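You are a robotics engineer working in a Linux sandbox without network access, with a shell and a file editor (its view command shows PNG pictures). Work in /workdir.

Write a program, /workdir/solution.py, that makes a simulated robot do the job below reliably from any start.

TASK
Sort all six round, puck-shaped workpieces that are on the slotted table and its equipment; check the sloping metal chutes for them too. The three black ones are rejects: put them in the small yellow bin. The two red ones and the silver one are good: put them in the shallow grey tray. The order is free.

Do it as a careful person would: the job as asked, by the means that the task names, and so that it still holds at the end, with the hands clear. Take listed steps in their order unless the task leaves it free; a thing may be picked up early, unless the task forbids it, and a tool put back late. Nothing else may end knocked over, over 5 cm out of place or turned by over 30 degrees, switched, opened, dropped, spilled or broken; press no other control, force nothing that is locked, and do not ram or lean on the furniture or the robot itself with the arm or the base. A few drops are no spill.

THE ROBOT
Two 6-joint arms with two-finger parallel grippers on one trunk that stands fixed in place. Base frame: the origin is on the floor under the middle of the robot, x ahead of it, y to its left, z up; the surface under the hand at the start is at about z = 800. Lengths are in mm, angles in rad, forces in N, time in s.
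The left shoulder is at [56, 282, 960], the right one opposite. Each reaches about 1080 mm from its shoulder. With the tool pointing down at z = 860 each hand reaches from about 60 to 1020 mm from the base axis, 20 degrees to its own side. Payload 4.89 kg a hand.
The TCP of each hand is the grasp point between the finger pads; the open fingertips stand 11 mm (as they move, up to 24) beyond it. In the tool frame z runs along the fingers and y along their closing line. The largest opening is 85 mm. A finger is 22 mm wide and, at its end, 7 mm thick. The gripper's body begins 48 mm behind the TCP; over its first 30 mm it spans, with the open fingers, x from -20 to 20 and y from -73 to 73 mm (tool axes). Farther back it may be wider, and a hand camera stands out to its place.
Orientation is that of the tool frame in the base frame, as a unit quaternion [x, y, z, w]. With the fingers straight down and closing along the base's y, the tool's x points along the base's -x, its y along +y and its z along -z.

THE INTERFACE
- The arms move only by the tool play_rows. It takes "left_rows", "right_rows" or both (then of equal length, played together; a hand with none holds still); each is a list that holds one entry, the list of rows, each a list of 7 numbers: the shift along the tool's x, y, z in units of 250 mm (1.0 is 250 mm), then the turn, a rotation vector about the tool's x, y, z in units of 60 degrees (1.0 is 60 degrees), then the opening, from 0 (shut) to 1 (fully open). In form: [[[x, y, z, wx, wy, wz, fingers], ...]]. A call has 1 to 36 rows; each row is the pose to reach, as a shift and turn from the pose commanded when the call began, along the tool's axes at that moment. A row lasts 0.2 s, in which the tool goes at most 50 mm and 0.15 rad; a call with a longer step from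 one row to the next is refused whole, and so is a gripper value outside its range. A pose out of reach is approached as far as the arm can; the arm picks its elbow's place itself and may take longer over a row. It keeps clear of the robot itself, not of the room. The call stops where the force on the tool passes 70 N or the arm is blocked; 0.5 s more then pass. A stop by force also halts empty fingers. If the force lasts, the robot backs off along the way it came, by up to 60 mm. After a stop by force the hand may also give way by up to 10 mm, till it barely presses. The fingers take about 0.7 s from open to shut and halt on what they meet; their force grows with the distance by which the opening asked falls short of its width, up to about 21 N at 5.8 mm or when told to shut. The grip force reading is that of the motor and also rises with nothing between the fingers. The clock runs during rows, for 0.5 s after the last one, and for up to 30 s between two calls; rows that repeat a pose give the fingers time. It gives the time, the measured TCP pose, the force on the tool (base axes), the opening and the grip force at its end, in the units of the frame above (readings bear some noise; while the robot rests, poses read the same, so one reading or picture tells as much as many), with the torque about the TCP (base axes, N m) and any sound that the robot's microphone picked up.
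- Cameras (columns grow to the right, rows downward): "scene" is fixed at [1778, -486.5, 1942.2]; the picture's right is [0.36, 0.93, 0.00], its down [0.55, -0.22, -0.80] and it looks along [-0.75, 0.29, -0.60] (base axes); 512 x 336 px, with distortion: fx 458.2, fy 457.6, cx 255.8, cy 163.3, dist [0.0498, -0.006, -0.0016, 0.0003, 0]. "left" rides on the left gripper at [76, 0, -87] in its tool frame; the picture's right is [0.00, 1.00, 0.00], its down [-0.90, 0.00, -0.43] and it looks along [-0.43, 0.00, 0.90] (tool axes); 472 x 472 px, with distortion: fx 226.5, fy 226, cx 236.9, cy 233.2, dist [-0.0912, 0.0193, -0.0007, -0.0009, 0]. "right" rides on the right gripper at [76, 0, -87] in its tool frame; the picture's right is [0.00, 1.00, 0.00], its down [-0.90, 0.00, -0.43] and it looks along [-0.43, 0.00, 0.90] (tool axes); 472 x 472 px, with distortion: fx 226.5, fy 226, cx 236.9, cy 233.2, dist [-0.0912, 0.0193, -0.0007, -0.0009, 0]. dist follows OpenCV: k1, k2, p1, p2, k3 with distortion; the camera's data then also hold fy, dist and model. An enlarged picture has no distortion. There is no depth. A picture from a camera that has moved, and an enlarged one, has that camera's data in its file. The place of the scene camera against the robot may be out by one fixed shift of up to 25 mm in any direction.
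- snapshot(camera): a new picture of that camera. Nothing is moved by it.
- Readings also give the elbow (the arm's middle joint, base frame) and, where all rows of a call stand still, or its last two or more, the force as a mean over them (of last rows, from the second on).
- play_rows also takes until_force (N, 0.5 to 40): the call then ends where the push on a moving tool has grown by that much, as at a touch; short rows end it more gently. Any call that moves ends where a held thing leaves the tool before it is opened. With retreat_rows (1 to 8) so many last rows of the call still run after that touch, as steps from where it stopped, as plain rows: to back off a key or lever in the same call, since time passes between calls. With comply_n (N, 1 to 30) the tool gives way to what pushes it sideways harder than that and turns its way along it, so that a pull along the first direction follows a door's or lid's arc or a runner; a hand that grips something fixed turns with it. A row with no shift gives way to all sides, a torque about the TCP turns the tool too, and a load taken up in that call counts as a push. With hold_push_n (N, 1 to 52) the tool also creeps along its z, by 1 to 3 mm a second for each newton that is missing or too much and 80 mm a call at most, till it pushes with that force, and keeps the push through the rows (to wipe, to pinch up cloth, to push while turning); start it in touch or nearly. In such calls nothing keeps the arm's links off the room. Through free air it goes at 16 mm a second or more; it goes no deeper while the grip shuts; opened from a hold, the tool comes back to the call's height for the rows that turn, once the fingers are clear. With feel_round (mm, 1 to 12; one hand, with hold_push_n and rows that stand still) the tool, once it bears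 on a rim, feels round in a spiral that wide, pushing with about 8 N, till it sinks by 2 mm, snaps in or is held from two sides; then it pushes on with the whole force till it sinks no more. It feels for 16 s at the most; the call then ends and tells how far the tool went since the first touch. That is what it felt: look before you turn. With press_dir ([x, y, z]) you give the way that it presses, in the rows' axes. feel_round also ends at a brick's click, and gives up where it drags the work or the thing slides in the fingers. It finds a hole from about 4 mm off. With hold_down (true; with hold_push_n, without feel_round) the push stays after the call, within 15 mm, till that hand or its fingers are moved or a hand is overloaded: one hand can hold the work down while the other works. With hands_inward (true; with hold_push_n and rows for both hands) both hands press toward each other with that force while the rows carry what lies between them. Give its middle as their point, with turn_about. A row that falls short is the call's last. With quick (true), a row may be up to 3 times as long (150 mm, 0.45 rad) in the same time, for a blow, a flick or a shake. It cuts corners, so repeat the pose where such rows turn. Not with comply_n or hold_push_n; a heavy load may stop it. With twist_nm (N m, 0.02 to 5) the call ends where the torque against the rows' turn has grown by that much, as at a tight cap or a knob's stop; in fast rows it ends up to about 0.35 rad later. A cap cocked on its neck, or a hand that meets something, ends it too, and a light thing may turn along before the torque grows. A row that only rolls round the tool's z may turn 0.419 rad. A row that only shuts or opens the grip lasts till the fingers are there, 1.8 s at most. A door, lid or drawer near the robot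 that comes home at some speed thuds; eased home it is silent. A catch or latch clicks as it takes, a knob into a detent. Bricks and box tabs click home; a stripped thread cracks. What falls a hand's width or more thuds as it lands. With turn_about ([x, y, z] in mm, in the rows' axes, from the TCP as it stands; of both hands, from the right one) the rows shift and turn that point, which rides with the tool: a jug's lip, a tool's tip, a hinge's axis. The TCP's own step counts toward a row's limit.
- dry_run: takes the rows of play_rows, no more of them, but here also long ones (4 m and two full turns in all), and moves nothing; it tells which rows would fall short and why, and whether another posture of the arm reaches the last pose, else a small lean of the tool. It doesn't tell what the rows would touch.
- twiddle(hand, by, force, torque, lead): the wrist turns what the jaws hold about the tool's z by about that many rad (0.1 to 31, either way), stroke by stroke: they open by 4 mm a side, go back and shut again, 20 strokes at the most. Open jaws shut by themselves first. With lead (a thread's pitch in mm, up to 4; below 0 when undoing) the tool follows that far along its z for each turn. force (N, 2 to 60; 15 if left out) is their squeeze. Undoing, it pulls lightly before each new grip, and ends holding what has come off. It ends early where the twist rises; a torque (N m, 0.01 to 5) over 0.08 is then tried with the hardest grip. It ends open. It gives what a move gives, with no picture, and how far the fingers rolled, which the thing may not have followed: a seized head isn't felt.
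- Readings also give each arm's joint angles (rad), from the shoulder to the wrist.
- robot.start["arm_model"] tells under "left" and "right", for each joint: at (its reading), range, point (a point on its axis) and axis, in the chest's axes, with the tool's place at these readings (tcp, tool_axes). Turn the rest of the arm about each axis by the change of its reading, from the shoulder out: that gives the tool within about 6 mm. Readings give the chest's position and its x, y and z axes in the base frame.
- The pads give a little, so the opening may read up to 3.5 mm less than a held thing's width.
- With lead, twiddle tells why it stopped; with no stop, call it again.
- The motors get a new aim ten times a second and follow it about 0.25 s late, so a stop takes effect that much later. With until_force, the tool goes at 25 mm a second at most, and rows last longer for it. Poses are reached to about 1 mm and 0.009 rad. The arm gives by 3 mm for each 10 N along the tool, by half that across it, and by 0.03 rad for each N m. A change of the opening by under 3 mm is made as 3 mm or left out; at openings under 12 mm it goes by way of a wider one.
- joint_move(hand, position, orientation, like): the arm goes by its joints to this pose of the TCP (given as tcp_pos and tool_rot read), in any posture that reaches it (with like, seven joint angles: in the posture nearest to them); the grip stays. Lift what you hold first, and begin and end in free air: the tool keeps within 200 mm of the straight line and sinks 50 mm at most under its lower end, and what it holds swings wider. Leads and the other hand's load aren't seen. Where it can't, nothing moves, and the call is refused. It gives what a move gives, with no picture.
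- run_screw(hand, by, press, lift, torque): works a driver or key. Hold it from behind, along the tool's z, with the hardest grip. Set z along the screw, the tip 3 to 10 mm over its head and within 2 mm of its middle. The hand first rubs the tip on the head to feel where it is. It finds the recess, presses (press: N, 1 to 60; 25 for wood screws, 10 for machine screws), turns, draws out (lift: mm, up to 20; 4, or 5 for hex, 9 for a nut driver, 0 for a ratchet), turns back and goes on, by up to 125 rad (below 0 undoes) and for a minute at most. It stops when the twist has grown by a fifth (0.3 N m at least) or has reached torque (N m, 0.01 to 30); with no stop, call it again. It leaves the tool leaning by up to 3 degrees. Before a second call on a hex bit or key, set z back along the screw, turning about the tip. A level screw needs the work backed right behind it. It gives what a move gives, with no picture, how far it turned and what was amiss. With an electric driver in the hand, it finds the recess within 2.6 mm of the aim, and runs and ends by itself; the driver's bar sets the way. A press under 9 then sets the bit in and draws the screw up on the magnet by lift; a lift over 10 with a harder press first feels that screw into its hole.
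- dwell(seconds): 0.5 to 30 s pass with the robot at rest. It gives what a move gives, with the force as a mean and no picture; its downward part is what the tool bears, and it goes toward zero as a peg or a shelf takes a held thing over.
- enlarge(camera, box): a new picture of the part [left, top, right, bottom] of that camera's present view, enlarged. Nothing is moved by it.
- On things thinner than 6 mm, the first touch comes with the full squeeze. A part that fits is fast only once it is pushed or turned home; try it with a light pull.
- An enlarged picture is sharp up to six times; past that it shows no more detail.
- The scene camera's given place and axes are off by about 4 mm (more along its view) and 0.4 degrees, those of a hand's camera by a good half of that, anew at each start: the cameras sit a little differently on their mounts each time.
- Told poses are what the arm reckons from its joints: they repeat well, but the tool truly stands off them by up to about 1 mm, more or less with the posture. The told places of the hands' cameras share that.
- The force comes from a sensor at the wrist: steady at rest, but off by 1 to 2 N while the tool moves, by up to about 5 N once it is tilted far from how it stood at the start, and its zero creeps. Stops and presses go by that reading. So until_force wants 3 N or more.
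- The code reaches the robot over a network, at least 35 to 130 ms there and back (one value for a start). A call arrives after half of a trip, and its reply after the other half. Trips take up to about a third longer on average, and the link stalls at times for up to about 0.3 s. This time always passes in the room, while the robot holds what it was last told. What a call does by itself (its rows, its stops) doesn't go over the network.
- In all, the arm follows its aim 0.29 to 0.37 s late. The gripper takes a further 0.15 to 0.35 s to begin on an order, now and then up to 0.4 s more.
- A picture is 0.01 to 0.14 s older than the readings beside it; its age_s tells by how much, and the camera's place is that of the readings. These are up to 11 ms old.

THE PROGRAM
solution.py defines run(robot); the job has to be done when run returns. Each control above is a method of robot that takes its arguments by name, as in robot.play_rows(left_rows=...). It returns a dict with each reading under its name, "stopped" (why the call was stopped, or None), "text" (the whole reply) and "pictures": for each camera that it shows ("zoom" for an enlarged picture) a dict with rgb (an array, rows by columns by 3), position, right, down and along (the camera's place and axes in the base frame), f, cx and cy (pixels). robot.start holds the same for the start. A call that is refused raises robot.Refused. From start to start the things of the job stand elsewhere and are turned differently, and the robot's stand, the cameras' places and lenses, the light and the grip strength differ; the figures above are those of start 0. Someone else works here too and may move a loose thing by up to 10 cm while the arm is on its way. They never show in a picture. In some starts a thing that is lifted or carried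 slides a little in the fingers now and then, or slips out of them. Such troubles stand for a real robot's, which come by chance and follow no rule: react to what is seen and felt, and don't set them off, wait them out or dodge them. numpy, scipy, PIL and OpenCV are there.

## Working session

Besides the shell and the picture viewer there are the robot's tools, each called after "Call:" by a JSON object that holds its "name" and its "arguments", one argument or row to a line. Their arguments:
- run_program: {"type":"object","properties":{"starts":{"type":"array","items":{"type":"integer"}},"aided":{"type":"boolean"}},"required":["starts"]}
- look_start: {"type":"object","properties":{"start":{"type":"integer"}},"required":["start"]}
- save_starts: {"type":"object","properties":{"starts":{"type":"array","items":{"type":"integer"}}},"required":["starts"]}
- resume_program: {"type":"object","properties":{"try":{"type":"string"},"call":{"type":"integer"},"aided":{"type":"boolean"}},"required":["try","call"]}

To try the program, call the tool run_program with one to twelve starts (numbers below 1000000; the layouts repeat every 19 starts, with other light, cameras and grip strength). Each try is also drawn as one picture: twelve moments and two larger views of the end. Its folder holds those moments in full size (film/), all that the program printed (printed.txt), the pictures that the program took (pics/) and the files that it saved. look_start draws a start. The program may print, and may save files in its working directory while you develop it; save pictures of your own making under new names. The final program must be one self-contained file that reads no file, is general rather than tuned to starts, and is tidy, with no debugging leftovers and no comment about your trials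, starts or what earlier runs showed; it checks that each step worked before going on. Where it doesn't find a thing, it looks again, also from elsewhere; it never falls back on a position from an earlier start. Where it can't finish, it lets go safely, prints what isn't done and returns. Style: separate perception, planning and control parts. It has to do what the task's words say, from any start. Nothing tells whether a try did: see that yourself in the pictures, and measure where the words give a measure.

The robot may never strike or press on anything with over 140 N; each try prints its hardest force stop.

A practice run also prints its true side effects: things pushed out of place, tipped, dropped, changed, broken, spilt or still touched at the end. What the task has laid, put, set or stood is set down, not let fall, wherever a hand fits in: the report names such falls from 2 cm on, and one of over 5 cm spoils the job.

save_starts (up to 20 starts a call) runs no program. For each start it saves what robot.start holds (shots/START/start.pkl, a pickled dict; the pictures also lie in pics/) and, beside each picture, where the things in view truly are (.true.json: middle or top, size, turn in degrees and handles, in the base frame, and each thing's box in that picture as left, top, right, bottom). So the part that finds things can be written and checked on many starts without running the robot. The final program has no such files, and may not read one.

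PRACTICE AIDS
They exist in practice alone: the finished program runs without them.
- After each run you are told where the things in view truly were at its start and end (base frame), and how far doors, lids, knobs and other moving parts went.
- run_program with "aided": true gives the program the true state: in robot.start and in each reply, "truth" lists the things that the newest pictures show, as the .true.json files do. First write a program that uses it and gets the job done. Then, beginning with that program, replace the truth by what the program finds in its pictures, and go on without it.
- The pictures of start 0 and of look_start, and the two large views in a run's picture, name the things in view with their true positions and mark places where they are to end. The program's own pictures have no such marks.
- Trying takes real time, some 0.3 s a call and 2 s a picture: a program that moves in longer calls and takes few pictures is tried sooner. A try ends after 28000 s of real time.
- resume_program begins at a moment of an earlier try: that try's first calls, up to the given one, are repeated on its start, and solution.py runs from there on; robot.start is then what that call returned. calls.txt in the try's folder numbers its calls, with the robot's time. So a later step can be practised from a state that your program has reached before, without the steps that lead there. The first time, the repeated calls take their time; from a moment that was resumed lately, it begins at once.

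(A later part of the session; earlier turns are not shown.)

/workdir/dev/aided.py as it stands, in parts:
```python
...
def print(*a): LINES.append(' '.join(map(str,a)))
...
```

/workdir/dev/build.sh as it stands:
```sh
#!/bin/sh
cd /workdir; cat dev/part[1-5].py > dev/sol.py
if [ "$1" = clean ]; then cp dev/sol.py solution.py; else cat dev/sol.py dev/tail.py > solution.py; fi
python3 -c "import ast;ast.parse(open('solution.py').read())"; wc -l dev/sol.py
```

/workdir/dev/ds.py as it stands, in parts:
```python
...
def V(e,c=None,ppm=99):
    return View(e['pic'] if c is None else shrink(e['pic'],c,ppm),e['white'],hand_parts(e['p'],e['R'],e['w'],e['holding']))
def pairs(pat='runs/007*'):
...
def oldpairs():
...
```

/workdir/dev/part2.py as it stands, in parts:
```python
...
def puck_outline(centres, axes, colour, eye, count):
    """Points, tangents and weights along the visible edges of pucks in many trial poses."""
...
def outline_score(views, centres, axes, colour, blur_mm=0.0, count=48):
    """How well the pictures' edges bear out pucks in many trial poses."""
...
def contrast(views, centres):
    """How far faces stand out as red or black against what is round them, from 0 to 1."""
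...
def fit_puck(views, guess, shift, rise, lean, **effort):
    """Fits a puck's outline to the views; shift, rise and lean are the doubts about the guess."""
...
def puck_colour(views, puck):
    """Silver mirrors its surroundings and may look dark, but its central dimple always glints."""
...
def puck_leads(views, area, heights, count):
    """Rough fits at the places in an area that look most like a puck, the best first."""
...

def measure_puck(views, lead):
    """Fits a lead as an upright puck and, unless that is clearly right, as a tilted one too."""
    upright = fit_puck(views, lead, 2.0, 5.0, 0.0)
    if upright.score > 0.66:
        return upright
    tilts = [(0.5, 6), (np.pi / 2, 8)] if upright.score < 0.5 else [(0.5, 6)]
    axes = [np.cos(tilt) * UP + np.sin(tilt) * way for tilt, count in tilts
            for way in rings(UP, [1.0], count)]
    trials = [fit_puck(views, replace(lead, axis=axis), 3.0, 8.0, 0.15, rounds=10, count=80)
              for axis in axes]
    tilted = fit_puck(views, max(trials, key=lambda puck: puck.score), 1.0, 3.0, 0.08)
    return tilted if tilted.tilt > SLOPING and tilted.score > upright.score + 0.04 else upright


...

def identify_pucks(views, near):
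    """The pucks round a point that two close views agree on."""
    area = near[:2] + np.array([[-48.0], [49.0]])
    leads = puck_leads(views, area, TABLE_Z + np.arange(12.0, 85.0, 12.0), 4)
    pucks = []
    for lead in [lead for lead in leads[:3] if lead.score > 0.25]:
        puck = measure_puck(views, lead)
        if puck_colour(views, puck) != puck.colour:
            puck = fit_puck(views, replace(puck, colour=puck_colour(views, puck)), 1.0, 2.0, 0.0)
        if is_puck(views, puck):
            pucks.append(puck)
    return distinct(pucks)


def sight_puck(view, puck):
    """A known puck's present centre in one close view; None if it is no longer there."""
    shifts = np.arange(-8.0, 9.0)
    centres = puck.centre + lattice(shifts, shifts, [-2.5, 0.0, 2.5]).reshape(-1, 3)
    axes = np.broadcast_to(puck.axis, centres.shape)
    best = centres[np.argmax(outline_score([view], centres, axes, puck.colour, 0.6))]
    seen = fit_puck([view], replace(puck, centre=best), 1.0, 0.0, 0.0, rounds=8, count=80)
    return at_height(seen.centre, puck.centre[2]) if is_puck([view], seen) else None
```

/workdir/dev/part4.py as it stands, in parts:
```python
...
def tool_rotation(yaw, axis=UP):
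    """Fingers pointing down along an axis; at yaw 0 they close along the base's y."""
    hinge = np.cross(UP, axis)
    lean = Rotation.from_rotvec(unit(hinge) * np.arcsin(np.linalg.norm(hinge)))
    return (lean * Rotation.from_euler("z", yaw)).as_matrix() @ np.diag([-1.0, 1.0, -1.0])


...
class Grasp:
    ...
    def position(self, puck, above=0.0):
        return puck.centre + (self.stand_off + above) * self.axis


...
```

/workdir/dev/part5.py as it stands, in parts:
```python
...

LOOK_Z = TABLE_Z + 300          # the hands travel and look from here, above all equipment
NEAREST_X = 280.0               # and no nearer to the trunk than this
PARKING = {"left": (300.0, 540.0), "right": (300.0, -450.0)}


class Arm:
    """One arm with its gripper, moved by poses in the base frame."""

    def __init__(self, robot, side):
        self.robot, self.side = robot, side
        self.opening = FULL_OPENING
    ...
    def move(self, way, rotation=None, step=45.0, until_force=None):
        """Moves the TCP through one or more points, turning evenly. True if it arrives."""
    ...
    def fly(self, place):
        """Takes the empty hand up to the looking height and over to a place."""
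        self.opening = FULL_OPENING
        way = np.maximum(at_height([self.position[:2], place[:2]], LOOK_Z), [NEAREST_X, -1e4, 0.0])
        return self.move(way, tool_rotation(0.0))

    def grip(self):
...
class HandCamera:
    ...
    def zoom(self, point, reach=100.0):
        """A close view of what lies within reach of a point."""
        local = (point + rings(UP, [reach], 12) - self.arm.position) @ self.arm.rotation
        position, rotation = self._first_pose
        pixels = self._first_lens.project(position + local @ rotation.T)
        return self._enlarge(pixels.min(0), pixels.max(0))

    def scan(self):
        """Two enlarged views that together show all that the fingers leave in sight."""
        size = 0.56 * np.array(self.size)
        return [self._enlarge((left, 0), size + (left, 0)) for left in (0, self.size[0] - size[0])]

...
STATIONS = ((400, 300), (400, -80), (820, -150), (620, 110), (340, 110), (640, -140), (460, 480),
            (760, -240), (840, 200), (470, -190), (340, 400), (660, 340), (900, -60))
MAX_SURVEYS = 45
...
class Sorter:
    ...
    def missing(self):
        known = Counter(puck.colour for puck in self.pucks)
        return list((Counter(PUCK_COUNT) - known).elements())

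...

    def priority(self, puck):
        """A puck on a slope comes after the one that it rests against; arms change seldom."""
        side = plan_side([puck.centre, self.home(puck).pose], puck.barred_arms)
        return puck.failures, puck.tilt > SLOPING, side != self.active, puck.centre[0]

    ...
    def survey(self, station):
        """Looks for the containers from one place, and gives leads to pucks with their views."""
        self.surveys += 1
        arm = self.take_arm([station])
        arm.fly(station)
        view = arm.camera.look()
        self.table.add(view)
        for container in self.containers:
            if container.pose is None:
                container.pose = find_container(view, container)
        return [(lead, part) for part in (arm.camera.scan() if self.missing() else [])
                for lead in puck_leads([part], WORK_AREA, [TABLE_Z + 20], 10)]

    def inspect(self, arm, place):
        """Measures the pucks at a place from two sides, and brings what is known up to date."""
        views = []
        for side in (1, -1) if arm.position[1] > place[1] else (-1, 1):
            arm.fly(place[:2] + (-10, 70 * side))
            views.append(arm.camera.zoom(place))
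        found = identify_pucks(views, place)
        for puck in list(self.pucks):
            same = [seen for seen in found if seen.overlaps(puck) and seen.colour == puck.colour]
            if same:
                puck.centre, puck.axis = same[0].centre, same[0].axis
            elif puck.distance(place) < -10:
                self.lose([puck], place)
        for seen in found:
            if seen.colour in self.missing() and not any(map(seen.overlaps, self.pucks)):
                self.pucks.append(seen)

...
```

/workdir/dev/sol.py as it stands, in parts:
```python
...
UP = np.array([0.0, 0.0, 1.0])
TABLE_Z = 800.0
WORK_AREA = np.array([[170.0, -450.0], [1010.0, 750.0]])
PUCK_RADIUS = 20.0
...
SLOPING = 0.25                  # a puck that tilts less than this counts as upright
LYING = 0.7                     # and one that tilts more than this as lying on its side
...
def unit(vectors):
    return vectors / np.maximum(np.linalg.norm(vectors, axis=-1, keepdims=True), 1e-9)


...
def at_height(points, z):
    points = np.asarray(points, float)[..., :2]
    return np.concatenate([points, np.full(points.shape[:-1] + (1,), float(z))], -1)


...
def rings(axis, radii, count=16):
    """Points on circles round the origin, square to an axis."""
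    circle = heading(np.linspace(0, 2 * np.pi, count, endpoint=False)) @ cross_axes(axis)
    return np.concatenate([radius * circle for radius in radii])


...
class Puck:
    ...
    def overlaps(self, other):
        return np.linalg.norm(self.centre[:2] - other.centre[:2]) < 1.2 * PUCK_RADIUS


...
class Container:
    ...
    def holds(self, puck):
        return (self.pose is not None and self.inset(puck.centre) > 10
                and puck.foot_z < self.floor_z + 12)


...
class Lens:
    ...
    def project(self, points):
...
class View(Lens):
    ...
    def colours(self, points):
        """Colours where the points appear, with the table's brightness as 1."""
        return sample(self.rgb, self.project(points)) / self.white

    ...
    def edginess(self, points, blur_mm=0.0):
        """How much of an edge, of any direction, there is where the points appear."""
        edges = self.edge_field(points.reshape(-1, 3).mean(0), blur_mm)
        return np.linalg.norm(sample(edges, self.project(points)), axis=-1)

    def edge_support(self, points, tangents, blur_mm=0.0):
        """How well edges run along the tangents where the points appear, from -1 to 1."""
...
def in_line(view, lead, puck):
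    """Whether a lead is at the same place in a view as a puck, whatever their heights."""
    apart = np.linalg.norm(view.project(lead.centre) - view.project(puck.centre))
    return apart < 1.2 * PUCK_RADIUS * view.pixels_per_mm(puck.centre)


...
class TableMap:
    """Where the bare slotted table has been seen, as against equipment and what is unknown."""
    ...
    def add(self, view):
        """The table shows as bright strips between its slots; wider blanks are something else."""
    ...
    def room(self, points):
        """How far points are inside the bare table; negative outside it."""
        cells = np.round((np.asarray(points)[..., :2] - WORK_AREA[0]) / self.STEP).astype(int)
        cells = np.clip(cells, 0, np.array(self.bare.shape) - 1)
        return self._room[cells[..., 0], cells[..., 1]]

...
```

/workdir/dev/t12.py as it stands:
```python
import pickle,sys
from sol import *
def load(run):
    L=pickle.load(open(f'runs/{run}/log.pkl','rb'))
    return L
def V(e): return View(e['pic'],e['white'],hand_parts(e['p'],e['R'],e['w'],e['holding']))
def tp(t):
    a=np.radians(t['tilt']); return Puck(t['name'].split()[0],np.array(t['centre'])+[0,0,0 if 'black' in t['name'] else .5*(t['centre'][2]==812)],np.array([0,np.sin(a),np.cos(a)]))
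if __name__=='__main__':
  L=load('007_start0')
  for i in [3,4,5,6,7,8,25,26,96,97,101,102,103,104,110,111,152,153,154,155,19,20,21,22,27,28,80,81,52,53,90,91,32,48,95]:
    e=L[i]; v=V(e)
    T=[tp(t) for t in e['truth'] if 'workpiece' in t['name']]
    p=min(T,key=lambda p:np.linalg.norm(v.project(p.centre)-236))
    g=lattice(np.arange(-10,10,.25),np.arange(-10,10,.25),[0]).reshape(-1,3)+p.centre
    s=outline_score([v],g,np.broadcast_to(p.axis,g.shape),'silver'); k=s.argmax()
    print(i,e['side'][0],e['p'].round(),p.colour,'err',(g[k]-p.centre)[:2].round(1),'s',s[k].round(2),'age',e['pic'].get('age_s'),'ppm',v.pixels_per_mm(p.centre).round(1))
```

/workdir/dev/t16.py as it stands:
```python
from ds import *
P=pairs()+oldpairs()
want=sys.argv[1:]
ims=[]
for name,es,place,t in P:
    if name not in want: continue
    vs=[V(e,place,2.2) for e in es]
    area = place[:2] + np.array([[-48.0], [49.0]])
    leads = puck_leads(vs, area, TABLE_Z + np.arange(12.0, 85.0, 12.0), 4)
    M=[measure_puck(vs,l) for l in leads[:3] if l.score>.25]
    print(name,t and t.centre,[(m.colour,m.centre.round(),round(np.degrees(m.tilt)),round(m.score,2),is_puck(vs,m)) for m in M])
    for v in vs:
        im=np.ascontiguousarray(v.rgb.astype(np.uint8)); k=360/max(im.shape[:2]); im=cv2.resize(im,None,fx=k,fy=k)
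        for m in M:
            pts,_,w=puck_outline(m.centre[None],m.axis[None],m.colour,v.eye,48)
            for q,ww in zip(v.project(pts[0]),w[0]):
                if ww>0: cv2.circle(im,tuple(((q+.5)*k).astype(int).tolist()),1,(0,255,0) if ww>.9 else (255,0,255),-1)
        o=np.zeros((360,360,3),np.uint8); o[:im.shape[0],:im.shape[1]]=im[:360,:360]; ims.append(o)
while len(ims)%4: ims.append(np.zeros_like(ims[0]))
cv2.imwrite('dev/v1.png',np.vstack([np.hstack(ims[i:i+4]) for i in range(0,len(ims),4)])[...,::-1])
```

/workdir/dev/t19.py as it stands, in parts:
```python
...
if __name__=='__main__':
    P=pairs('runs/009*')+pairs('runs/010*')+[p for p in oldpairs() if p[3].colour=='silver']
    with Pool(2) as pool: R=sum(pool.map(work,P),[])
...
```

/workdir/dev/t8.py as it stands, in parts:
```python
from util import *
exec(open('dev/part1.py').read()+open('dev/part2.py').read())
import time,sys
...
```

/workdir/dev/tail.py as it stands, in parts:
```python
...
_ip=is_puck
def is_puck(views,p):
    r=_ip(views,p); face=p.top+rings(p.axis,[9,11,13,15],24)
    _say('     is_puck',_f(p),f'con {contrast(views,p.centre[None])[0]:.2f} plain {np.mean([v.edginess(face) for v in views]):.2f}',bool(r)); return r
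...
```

```bash
cd /workdir; python3 - <<'E'
p='dev/part2.py'; s=open(p).read()
old=s[s.index('def measure_puck'):s.index('def identify_pucks')]
new='''def fit_tilted(views, lead, tilt, rise):
    """The best fit of a puck that tilts by about so much, whichever way."""
    trials = [fit_puck(views, replace(lead, axis=np.cos(tilt) * UP + np.sin(tilt) * way),
                       3.0, rise, 0.15, rounds=10, count=80) for way in rings(UP, [1.0], 7)]
    return fit_puck(views, max(trials, key=lambda puck: puck.score), 1.0, rise / 3, 0.08)


def measure_puck(views, lead):
    """Fits a lead as an upright puck and, unless that is clearly right, on a slope and lying."""
    upright = fit_puck(views, lead, 2.0, 5.0, 0.0)
    fits = []
    if upright.score < 0.66:
        fits.append(fit_tilted(views, lead, 0.5, 8.0))
    if upright.score < 0.5:
        on_table = replace(lead, centre=at_height(lead.centre, TABLE_Z + PUCK_RADIUS + 1))
        fits.append(fit_tilted(views, on_table, np.pi / 2, 0.0))
    better = [puck for puck in fits if puck.tilt > SLOPING and puck.score > upright.score + 0.04
              and is_puck(views, puck)]
    return max(better, key=lambda puck: puck.score, default=upright)


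def has_plain_face(view, puck):
    """Unlike a pallet's pocket, a puck shows no circles between its dimple and its edge."""
    spokes = rings(puck.axis, range(8, 17), 24).reshape(-1, 24, 3)
    circles = view.edge_support(puck.top + spokes, unit(np.cross(puck.axis, spokes))).mean(1)
    return circles.max() < 0.25 and view.edginess(puck.top + spokes).mean() < 0.35


def is_puck(views, puck, least_score=0.41):
    """Whether a fit has a puck's outline, colour and face, at a height where one can rest."""
    if puck.score < least_score or puck_colour(views, puck) != puck.colour:
        return False
    if puck.tilt > LYING:
        return abs(puck.centre[2] - PUCK_RADIUS - TABLE_Z) < 6
    return -7 < puck.foot_z - TABLE_Z < 130 and all(has_plain_face(view, puck) for view in views)


'''
s=s.replace(old,new)
s=s.replace("if is_puck([view], seen) else None","if is_puck([view], seen, 0.33) else None")
open(p,'w').write(s)

p='dev/part5.py'; s=open(p).read()
s=s.replace('''LOOK_Z = TABLE_Z + 300          # the hands travel and look from here, above all equipment
NEAREST_X = 280.0               # and no nearer to the trunk than this
PARKING = {"left": (300.0, 540.0), "right": (300.0, -450.0)}
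''','''LOOK_Z = TABLE_Z + 300          # the hands travel and look from here, above all equipment
PARKING = {"left": (300.0, 540.0), "right": (300.0, -450.0)}


def in_free_air(places):
    """Places at the looking height, kept off the trunk and the tall post right of the chutes."""
    x = np.clip(places[..., 0], 280.0, 870.0)
    y = np.maximum(places[..., 1], np.interp(x, [400.0, 520.0], [-450.0, -200.0]))
    return at_height(np.stack([x, y], -1), LOOK_Z)
''')
s=s.replace('''        way = np.maximum(at_height([self.position[:2], place[:2]], LOOK_Z), [NEAREST_X, -1e4, 0.0])
        return self.move(way, tool_rotation(0.0))
''','''        way = in_free_air(np.linspace(self.position[:2], place[:2], 20))
        self.move(np.vstack([at_height(self.position, LOOK_Z), way]), tool_rotation(0.0))
''')
s=s.replace("(760, -240), (840, 200), (470, -190), (340, 400), (660, 340), (900, -60))","(740, -200), (840, 200), (470, -190), (340, 400), (660, 340), (860, -60))")
s=s.replace('''        views = []
        for side in (1, -1) if arm.position[1] > place[1] else (-1, 1):
            arm.fly(place[:2] + (-10, 70 * side))
            views.append(arm.camera.zoom(place))
        found = identify_pucks(views, place)
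''','''        first = in_free_air(place + (-10, -70, 0))
        views = []
        for eye in sorted([first, first + (0, 130, 0)], key=lambda eye: abs(eye - arm.position)[1]):
            arm.fly(eye)
            views.append(arm.camera.zoom(place))
        found = [puck for puck in identify_pucks(views, place)
                 if puck.tilt < LYING or self.in_the_open(puck)]
''')
s=s.replace('''    def priority(self, puck):''','''    def in_the_open(self, puck):
        """Whether a puck is on the bare table or in a container, where nothing resembles it."""
        return self.table.room(puck.centre) > -25 or any(box.holds(puck) for box in self.containers)

    def priority(self, puck):''')
s=s.replace('''        return [(lead, part) for part in (arm.camera.scan() if self.missing() else [])
                for lead in puck_leads([part], WORK_AREA, [TABLE_Z + 20], 10)]
''','''        leads = [(lead, part) for part in (arm.camera.scan() if self.missing() else [])
                 for lead in puck_leads([part], WORK_AREA, [TABLE_Z + 20], 10)]
        for lead, part in leads:
            lead.score += 0.4 * contrast([part], lead.centre[None])[0] * self.in_the_open(lead)
        return leads
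''')
open(p,'w').write(s)
p='dev/tail.py'; s=open(p).read()
s=s.replace("def is_puck(views,p):\n    r=_ip(views,p)","def is_puck(views,p,*a):\n    r=_ip(views,p,*a)\n    if p.score<.3: return r\n    pass")
open(p,'w').write(s)
E
sh dev/build.sh; grep -n -A12 'identify_pucks \[v223' runs/010_start8/lines.txt | cut -c1-200;  grep -n 'sight_puck.*t90' runs/010_start8/lines.txt | cut -c1-200
```

```text
1159 dev/sol.py
741:   identify_pucks [v223, v224] [194.8, -32.5, 816.5] = [<black [234.6, -61.4, 814.0] t90 s0.54>]
742->> transfer  <black [234.6, -61.4, 814.0] t90 s0.54>
743->> inspect  right [234.6, -61.4, 814.0]
744-      #471 t830.4 r n3 [279.8, 8.7, 1100.3] w85.1 F[0.2, 0.6, 0.2] 
745-      #473 t832.3 r n6 [280.1, -131.4, 1099.5] w85.1 F[-0.3, 0.8, 0.1] 
746-   puck_leads  = [<black [233.1, -61.3, 813.8] t0 s0.46>, <silver [261.1, -103.3, 895.7] t0 s0.13>, <silver [267.2, -32.2, 872.9] t0 s0.11>, <silver [267.2, -60.4, 873.2] t0 s0.10>]
747-     is_puck <black [235.0, -60.9, 813.0] t90 s0.54> con 0.75 plain 0.26 False
748-   identify_pucks [v225, v226] [234.6, -61.4, 814.0] = []
749->> lose  [<black [234.6, -61.4, 814.0] t90 s0.54>] [234.6, -61.4, 814.0]
750->> survey [284.6, -61.4]
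751-      #475 t836.8 r n4 [284.4, -61.4, 1100.7] w85.1 F[0.7, 0.5, 0.1] 
752-   puck_leads  = [<black [435.7, -94.7, 808.0] t0 s1.00>, <black [386.9, -102.3, 811.0] t0 s0.98>, <black [233.7, -61.0, 802.6] t0 s0.47>, <red [386.6, -282.1, 804.4] t0 s0.43>, <silver [405.5, -1
753-   puck_leads  = [<red [323.3, 201.3, 820.8] t0 s1.20>, <red [340.4, 330.3, 816.9] t0 s0.98>, <black [434.8, -94.3, 809.4] t0 s0.98>, <black [394.4, -103.2, 797.3] t0 s0.71>, <silver [340.0, 263.3
```

```bash
cd /workdir; cat > dev/t20.py <<'E'
from ds import *
from multiprocessing import Pool
def tp2(t):
    p=tp(t)
    return p
def work(a):
    name,es,place,t=a
    vs=[V(e,place,2.3) for e in es]
    return identify_pucks(vs,place)
if __name__=='__main__':
    P=sum([pairs(f'runs/{p}*') for p in sys.argv[1:] if p!='old'],[])+([p for p in oldpairs() if p[0] not in '004_start0:27 006_start12:17 006_start12:23 006_start17:34'.split()] if 'old' in sys.argv else [])
    with Pool(2) as pool: FF=pool.map(work,P)
    R={}
    for (name,es,place,t),F in zip(P,FF):
        T=[tp(x) for x in es[0].get('truth') or [] if 'workpiece' in x['name']] or ([t] if t else [])
        for f in F:
            if not any(x.overlaps(f) for x in T) and 'truth' in es[0]: print('FALSE',name,f.colour,f.centre.round(),round(f.score,2),round(f.tilt,1))
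        if t is None: continue
        m=[f for f in F if f.overlaps(t)]
        if not m or m[0].colour!=t.colour: print('MISS',name,t.colour,t.centre,[(f.colour,f.centre.round(),round(f.score,2)) for f in F]); continue
        f=m[0]
        k=t.colour[:3]+('' if t.centre[2]<820 else f"c{np.degrees(t.tilt):.0f}")+('' if t.foot_z<802 or t.centre[2]>820 else 'in')
        R.setdefault(k,[]).append((f.score,f.centre[2]-t.centre[2],np.degrees(abs(f.tilt-t.tilt)),np.linalg.norm((f.centre-t.centre)[:2])))
    for k,a in sorted(R.items()): print(k,len(a),'min',np.min(a,0).round(2),'med',np.median(a,0).round(2),'max',np.max(a,0).round(2))
E
OMP_NUM_THREADS=1 python3 dev/t20.py 007 009 010 old
cat > dev/t21.py <<'E'
from ds import *
for d in sys.argv[1:]:
    L=pickle.load(open(f'runs/{d}/log.pkl','rb')); M=TableMap(); n=0; tr=[];fa=[]
    for i,e in enumerate(L[:-2]):
        if 'dist' in e['pic'] and e['p'][2]>1090 and L[i+1]['call']==e['call']+1 and L[i+2]['call']==e['call']+2:
            M.add(V(e)); n+=1
            T=[tp(x) for x in e['truth'] if 'workpiece' in x['name']]
            for v in (V(L[i+1]),V(L[i+2])):
                for l in puck_leads([v],WORK_AREA,[820.],10):
                    t=[x for x in T if in_line(v,l,x)]; c=contrast([v],l.centre[None])[0]; r=M.room(l.centre)
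                    if t and t[0].centre[2]<821 and (t[0].tilt>1 or abs(t[0].foot_z-800)<1.5): tr.append(f"{t[0].colour[0]}{'L' if t[0].tilt>1 else ''}:{l.score:.2f}/{c:.1f}/{r:.0f}")
                    elif not t and r>-40 and l.score+.4*c>.36: fa.append(f"{l.colour[0]}{l.centre[:2].round()}:{l.score:.2f}/{c:.1f}/{r:.0f}")
            if n>=8: break
    print(d,'TRUE',*tr); print('FALSE',*fa)
E
python3 dev/t21.py 009_start0 009_start5 010_start8
```

```text
MISS 009_start5:9 silver [226.  230.  812.5] []
FALSE 010_start8:11 silver [720. -74. 821.] 0.43 1.6
MISS 010_start8:247 black [234. -60. 820.] []
bla 30 min [ 0.48 -0.93  0.    0.25] med [0.71 0.74 0.   1.8 ] max [0.82 2.36 0.   3.17]
blac0 17 min [ 0.44 -1.01  0.    0.24] med [0.56 0.57 0.   0.85] max [0.67 3.46 0.   2.3 ]
blac30 16 min [ 0.49 -2.65  0.57  0.19] med [ 0.57 -0.25  2.29  0.87] max [0.64 0.91 2.8  2.94]
blac90 2 min [0.42 1.   1.12 1.69] med [0.43 1.   3.96 2.14] max [0.45 1.   6.8  2.59]
blain 2 min [ 0.65 -0.18  0.    0.94] med [ 0.68 -0.04  0.    1.66] max [0.72 0.09 0.   2.37]
red 14 min [ 0.69 -1.2   0.    1.2 ] med [0.71 0.32 0.   1.96] max [0.8  0.98 0.   2.35]
sil 16 min [ 0.5  -0.92  0.    0.15] med [0.58 0.44 0.   1.2 ] max [0.68 2.27 0.   2.7 ]
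silin 3 min [ 0.55 -1.99  0.    2.21] med [ 0.58 -1.05  0.    2.34] max [ 0.58 -0.18  0.    2.38]
009_start0 TRUE r:1.10/1.0/28 r:1.09/1.0/102 b:1.06/0.6/-28 s:0.66/0.0/-8 r:0.20/0.3/20 r:1.19/1.0/34 r:1.09/1.0/101 b:1.02/0.9/-22 s:0.70/0.0/-8
FALSE s[ 427. -294.]:0.37/0.6/-8 b[ 653. -188.]:0.45/0.4/8 b[ 955. -182.]:0.38/0.5/-20
009_start5 TRUE r:1.18/1.0/68 b:1.00/0.7/-24 r:1.00/1.0/12 s:0.70/0.0/-14 r:0.50/0.5/10 r:0.33/0.4/50 r:1.06/1.0/70 b:1.02/0.7/-18 r:1.00/0.9/14 s:0.39/0.0/-12 b:1.15/0.8/60 b:1.10/0.8/60 b:0.94/0.8/60 s:0.35/0.0/64 s:0.60/0.0/99
FALSE s[511. 191.]:0.46/0.0/-22 b[192. 154.]:0.26/0.4/-14 b[ 413. -256.]:0.25/0.7/-16 b[194. -33.]:0.42/0.4/-14 r[329. 210.]:0.37/0.7/74 b[ 653. -141.]:0.39/0.3/2 b[ 941. -141.]:0.37/0.5/-28 b[ 972. -134.]:0.42/0.6/-22 b[188. -63.]:0.31/0.5/-18 b[177.  16.]:0.38/0.6/-31 r[ 395. -325.]:0.34/0.9/-38 b[175.  16.]:0.38/0.5/-31 r[ 409. -287.]:0.43/1.0/-22 b[ 558. -180.]:0.22/0.4/-38 s[511. 123.]:0.43/0.0/-16 s[564. 127.]:0.42/0.0/-34
010_start8 TRUE r:1.15/1.0/64 r:1.02/1.0/51 s:0.59/0.0/16 bL:0.18/0.3/-12 r:1.13/1.0/66 r:0.99/1.0/76 s:0.48/0.0/79 bL:0.33/0.6/-12
FALSE b[193. 161.]:0.27/0.5/-13 b[194. -32.]:0.36/0.4/-12 s[739. -97.]:0.35/0.1/-34 b[956. -89.]:0.33/0.5/-28 b[652. -79.]:0.39/0.4/8 b[568. -97.]:0.35/0.6/-8 s[ 382. -158.]:0.29/0.2/-18 b[584. -82.]:0.33/0.5/8 s[ 381. -158.]:0.32/0.2/-16 r[ 449. -283.]:0.28/0.8/-30 s[ 649. -101.]:0.36/0.5/-12 s[697. -95.]:0.35/0.1/-32 b[583. -87.]:0.29/0.5/4
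```

```bash
cd /workdir; python3 - <<'E'
p='dev/part2.py'; s=open(p).read()
old=s[s.index('def has_plain_face'):s.index('def identify_pucks')]
new='''def has_plain_face(views, puck):
    """Unlike a pallet's pocket, a puck shows no circles between its dimple and its edge."""
    spokes = rings(puck.axis, range(8, 17), 24).reshape(-1, 24, 3)
    points, tangents = puck.top + spokes, unit(np.cross(puck.axis, spokes))
    circles = np.mean([view.edge_support(points, tangents).mean(1).max() for view in views])
    return circles < 0.25 and np.mean([view.edginess(points) for view in views]) < 0.35


def is_puck(views, puck, least_score=0.41):
    """Whether a fit has a puck's outline, colour and face, at a height where one can rest."""
    if puck.score < least_score or puck_colour(views, puck) != puck.colour:
        return False
    if puck.tilt > LYING:
        on_table = abs(puck.centre[2] - PUCK_RADIUS - TABLE_Z) < 6
        return on_table and contrast(views, puck.centre[None])[0] > 0.55
    return -7 < puck.foot_z - TABLE_Z < 130 and has_plain_face(views, puck)


'''
s=s.replace(old,new); open(p,'w').write(s)
p='dev/part5.py'; s=open(p).read()
s=s.replace('''        found = [puck for puck in identify_pucks(views, place)
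                 if puck.tilt < LYING or self.in_the_open(puck)]
''','''        found = identify_pucks(views, place)
''')
a=s.index('    def in_the_open'); s=s[:a]+s[s.index('    def priority'):]
a=s.index('        leads = [(lead, part) for part'); b=s.index('    def inspect')
s=s[:a]+'''        return [(lead, part) for part in (arm.camera.scan() if self.missing() else [])
                for lead in puck_leads([part], WORK_AREA, [TABLE_Z + 20], 10)]

'''+s[b:]
open(p,'w').write(s)
E
sh dev/build.sh; cat > dev/t22.py <<'E'
from ds import *
for name,es,place,t in pairs('runs/009*')+pairs('runs/010*'):
    if name not in ('009_start5:9','010_start8:247','010_start8:223'): continue
    vs=[V(e,place,2.3) for e in es]
    if t.tilt>1:
        a=np.radians(-21)
        for z in (812,816,820,824):
            f=fit_tilted(vs,replace(t,centre=at_height(t.centre,z)),np.pi/2,0.)
            print(name,z,f.centre.round(1),f.axis.round(2),round(f.score,2),outline_score(vs,f.centre[None],f.axis[None],'black').round(2),contrast(vs,f.centre[None]).round(2))
    else:
        f=fit_puck(vs,t,2,5,0)
        spokes = rings(f.axis, range(8, 17), 24).reshape(-1, 24, 3)
        for v in vs: print(name,f.score,v.edge_support(f.top+spokes,unit(np.cross(f.axis,spokes))).mean(1).round(2),v.edginess(f.top+spokes).mean(),np.percentile(v.colours(f.top+rings(UP,range(1,9),24)).max(-1),[50,97]))
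E
python3 dev/t22.py; python3 dev/t16.py 009_start5:9 010_start8:247 >/dev/null
```

```text
1153 dev/sol.py
009_start5:9 0.5255016467826422 [ 0.12  0.07  0.01  0.02  0.02  0.03 -0.02  0.01  0.  ] 0.07975253 [0.7757915  1.22020113]
009_start5:9 0.5255016467826422 [ 0.03  0.05  0.04  0.01 -0.01 -0.01 -0.   -0.02 -0.06] 0.35458052 [1.5409674  1.57407403]Traceback (most recent call last):
  File "/workdir/dev/t22.py", line 5, in <module>
    if t.tilt>1:
       ^^^^^^
AttributeError: 'NoneType' object has no attribute 'tilt'
Traceback (most recent call last):
  File "/workdir/dev/t16.py", line 20, in <module>
    cv2.imwrite('dev/v1.png',np.vstack([np.hstack(ims[i:i+4]) for i in range(0,len(ims),4)])[...,::-1])
                             ~~~~~~~~~^^^^^^^^^^^^^^^^^^^^^^^^^^^^^^^^^^^^^^^^^^^^^^^^^^^^^^
ValueError: need at least one array to concatenate
```

View /workdir/dev/v1.png

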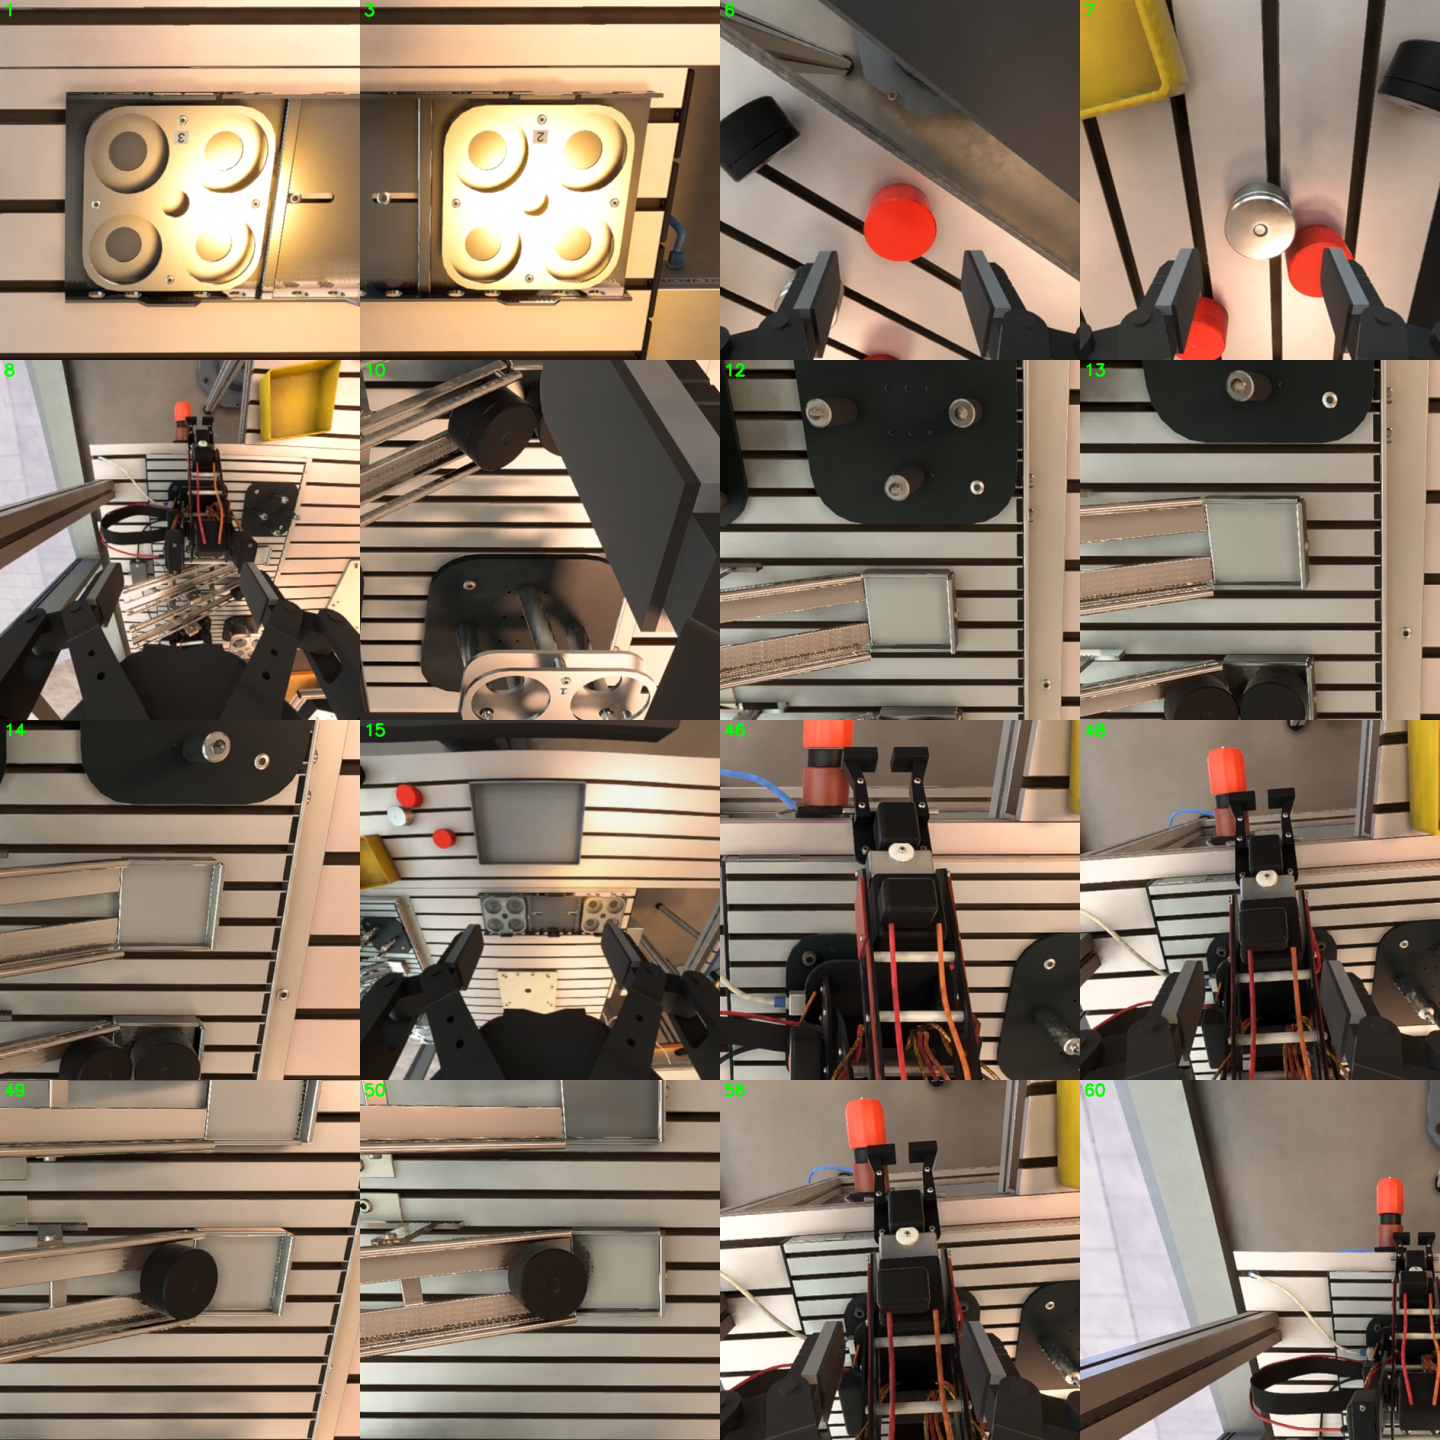

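```bash
cd /workdir; python3 - <<'E'
p='dev/part2.py'; s=open(p).read()
s=s.replace('''    circles = np.mean([view.edge_support(points, tangents).mean(1).max() for view in views])
    return circles < 0.25 and np.mean([view.edginess(points) for view in views]) < 0.35
''','''    return np.mean([view.edge_support(points, tangents).mean(1).max() for view in views]) < 0.25
''')
open(p,'w').write(s)
E
sh dev/build.sh; cat > dev/t22.py <<'E'
from ds import *
L=pickle.load(open('runs/010_start8/log.pkl','rb')); ims=[]
for i in (223,225,245,247):
    t=Puck('black',np.array([234.,-60,820]),UP)
    vs=[V(e,t.centre,2.3) for e in L[i:i+2]]
    for z in (813,817,821):
        f=fit_tilted(vs,replace(t,centre=at_height(t.centre,z)),np.pi/2,0.)
        print(i,z,f.centre.round(1),f.axis.round(2),round(f.score,2),outline_score(vs,f.centre[None],f.axis[None],'black').round(2),contrast(vs,f.centre[None]).round(2))
    for v in vs:
        q0=v.project(f.centre); k=3
        M=np.array([[k,0,180-k*q0[0]],[0,k,180-k*q0[1]]]); im=cv2.warpAffine(np.clip(v.rgb*1.3,0,255).astype(np.uint8),M,(360,360))
        pts,_,w=puck_outline(f.centre[None],f.axis[None],f.colour,v.eye,48)
        for q,ww in zip(v.project(pts[0]),w[0]):
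            if ww>0: cv2.circle(im,tuple((k*(q-q0)+180).round().astype(int).tolist()),1,(0,255,0) if ww>.9 else (255,0,255),-1)
        ims.append(im)
cv2.imwrite('dev/v1.png',np.vstack([np.hstack(ims[i:i+4]) for i in range(0,len(ims),4)])[...,::-1])
E
python3 dev/t22.py
```

```text
1152 dev/sol.py
223 813 [234.8 -61.6 813. ] [-0.37 -0.93  0.01] 0.52 [0.52] [0.74]
223 817 [234.9 -61.6 817. ] [0.38 0.93 0.03] 0.44 [0.44] [0.74]
223 821 [232.9 -59.  821. ] [0.41 0.91 0.11] 0.39 [0.39] [0.74]
225 813 [235.  -60.9 813. ] [-0.37 -0.93  0.  ] 0.54 [0.54] [0.75]
225 817 [234.6 -61.6 817. ] [0.37 0.93 0.  ] 0.47 [0.47] [0.71]
225 821 [233.9 -62.9 821. ] [0.37 0.91 0.2 ] 0.44 [0.44] [0.67]
245 813 [235.  -61.1 813. ] [-0.37 -0.93  0.  ] 0.53 [0.53] [0.77]
245 817 [234.9 -61.3 817. ] [0.36 0.93 0.03] 0.43 [0.43] [0.74]
245 821 [234.4 -61.7 821. ] [-0.36 -0.93  0.02] 0.45 [0.45] [0.73]
247 813 [235. -61. 813.] [-0.36 -0.93  0.  ] 0.53 [0.53] [0.75]
247 817 [234.7 -61.8 817. ] [0.37 0.93 0.  ] 0.48 [0.48] [0.7]
247 821 [234.1 -63.1 821. ] [0.37 0.91 0.2 ] 0.43 [0.43] [0.65]
```

View /workdir/dev/v1.png

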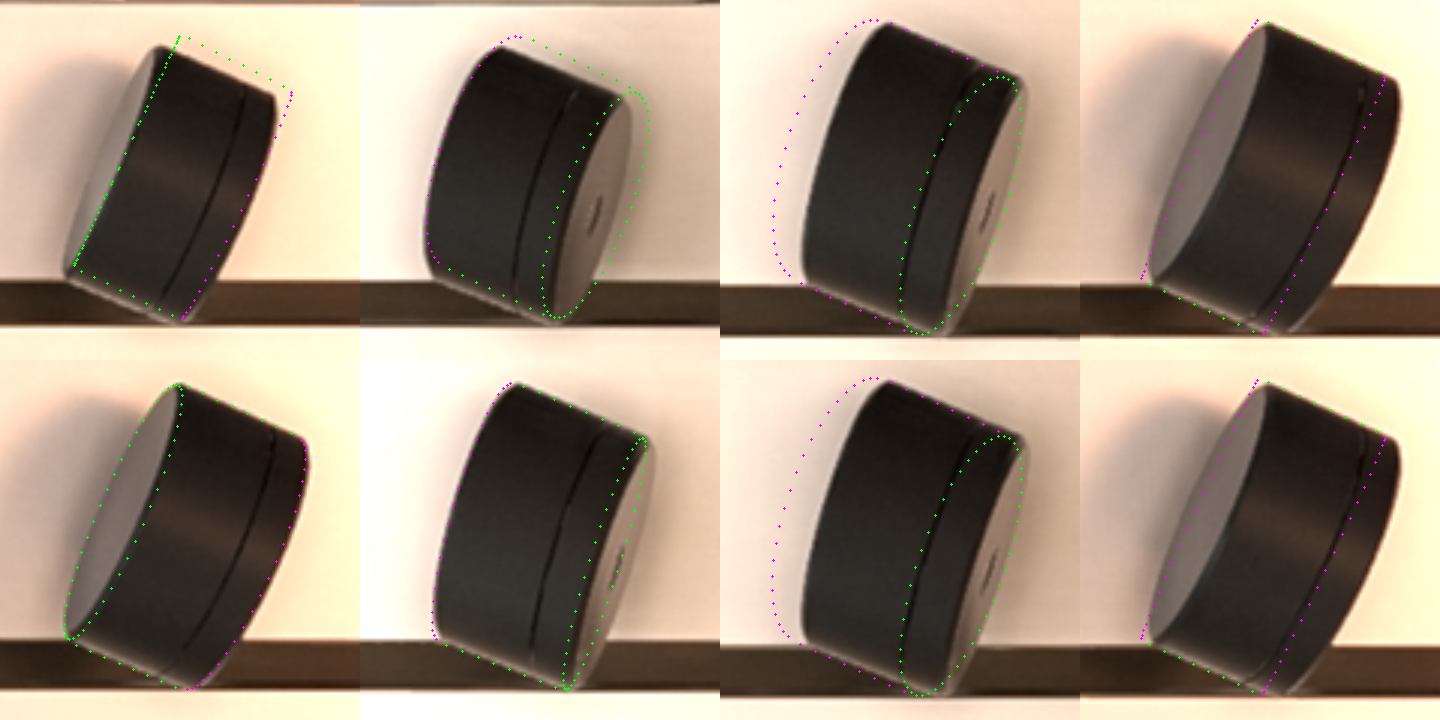

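```bash
cd /workdir; python3 - <<'E'
p='dev/part2.py'; s=open(p).read()
old=s[s.index('def fit_tilted'):s.index('def has_plain_face')]
new='''def fit_tilted(views, lead, tilt):
    """The best fit of a puck that tilts by about so much, whichever way."""
    trials = [fit_puck(views, replace(lead, axis=np.cos(tilt) * UP + np.sin(tilt) * way),
                       3.0, 8.0, 0.15, rounds=10, count=80) for way in rings(UP, [1.0], 7)]
    return fit_puck(views, max(trials, key=lambda puck: puck.score), 1.0, 3.0, 0.08)


def measure_puck(views, lead):
    """Fits a lead as an upright puck and, unless that is clearly right, on a slope and lying."""
    upright = fit_puck(views, lead, 2.0, 5.0, 0.0)
    fits = [fit_tilted(views, lead, tilt) for tilt, doubtful in ((0.5, 0.66), (np.pi / 2, 0.5))
            if upright.score < doubtful]
    better = [puck for puck in fits if puck.tilt > SLOPING and puck.score > upright.score + 0.04
              and is_puck(views, puck)]
    return max(better, key=lambda puck: puck.score, default=upright)


'''
s=s.replace(old,new).replace("PUCK_RADIUS - TABLE_Z) < 6","PUCK_RADIUS - TABLE_Z) < 10")
open(p,'w').write(s)
E
sh dev/build.sh; OMP_NUM_THREADS=1 python3 dev/t20.py 007 009 010 old
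```

```text
1148 dev/sol.py
bla 30 min [ 0.48 -0.93  0.    0.25] med [0.71 0.74 0.   1.8 ] max [0.82 2.36 0.   3.17]
blac0 17 min [ 0.44 -1.01  0.    0.24] med [0.56 0.57 0.   0.85] max [0.67 3.46 0.   2.3 ]
blac30 16 min [ 0.49 -2.64  0.56  0.13] med [ 0.57 -0.23  2.34  0.85] max [0.64 0.86 2.79 2.94]
blac90 3 min [ 0.54 -7.52  0.07  1.36] med [ 0.54 -7.02  0.07  1.38] max [ 0.54 -6.51  0.12  1.44]
blain 2 min [ 0.65 -0.18  0.    0.94] med [ 0.68 -0.04  0.    1.66] max [0.72 0.09 0.   2.37]
red 14 min [ 0.69 -1.2   0.    1.2 ] med [0.71 0.32 0.   1.96] max [0.8  0.98 0.   2.35]
sil 17 min [ 0.5  -0.92  0.    0.15] med [0.57 0.31 0.   1.26] max [0.68 2.27 0.   2.7 ]
silin 3 min [ 0.55 -1.99  0.    2.21] med [ 0.58 -1.05  0.    2.34] max [ 0.58 -0.18  0.    2.38]
```

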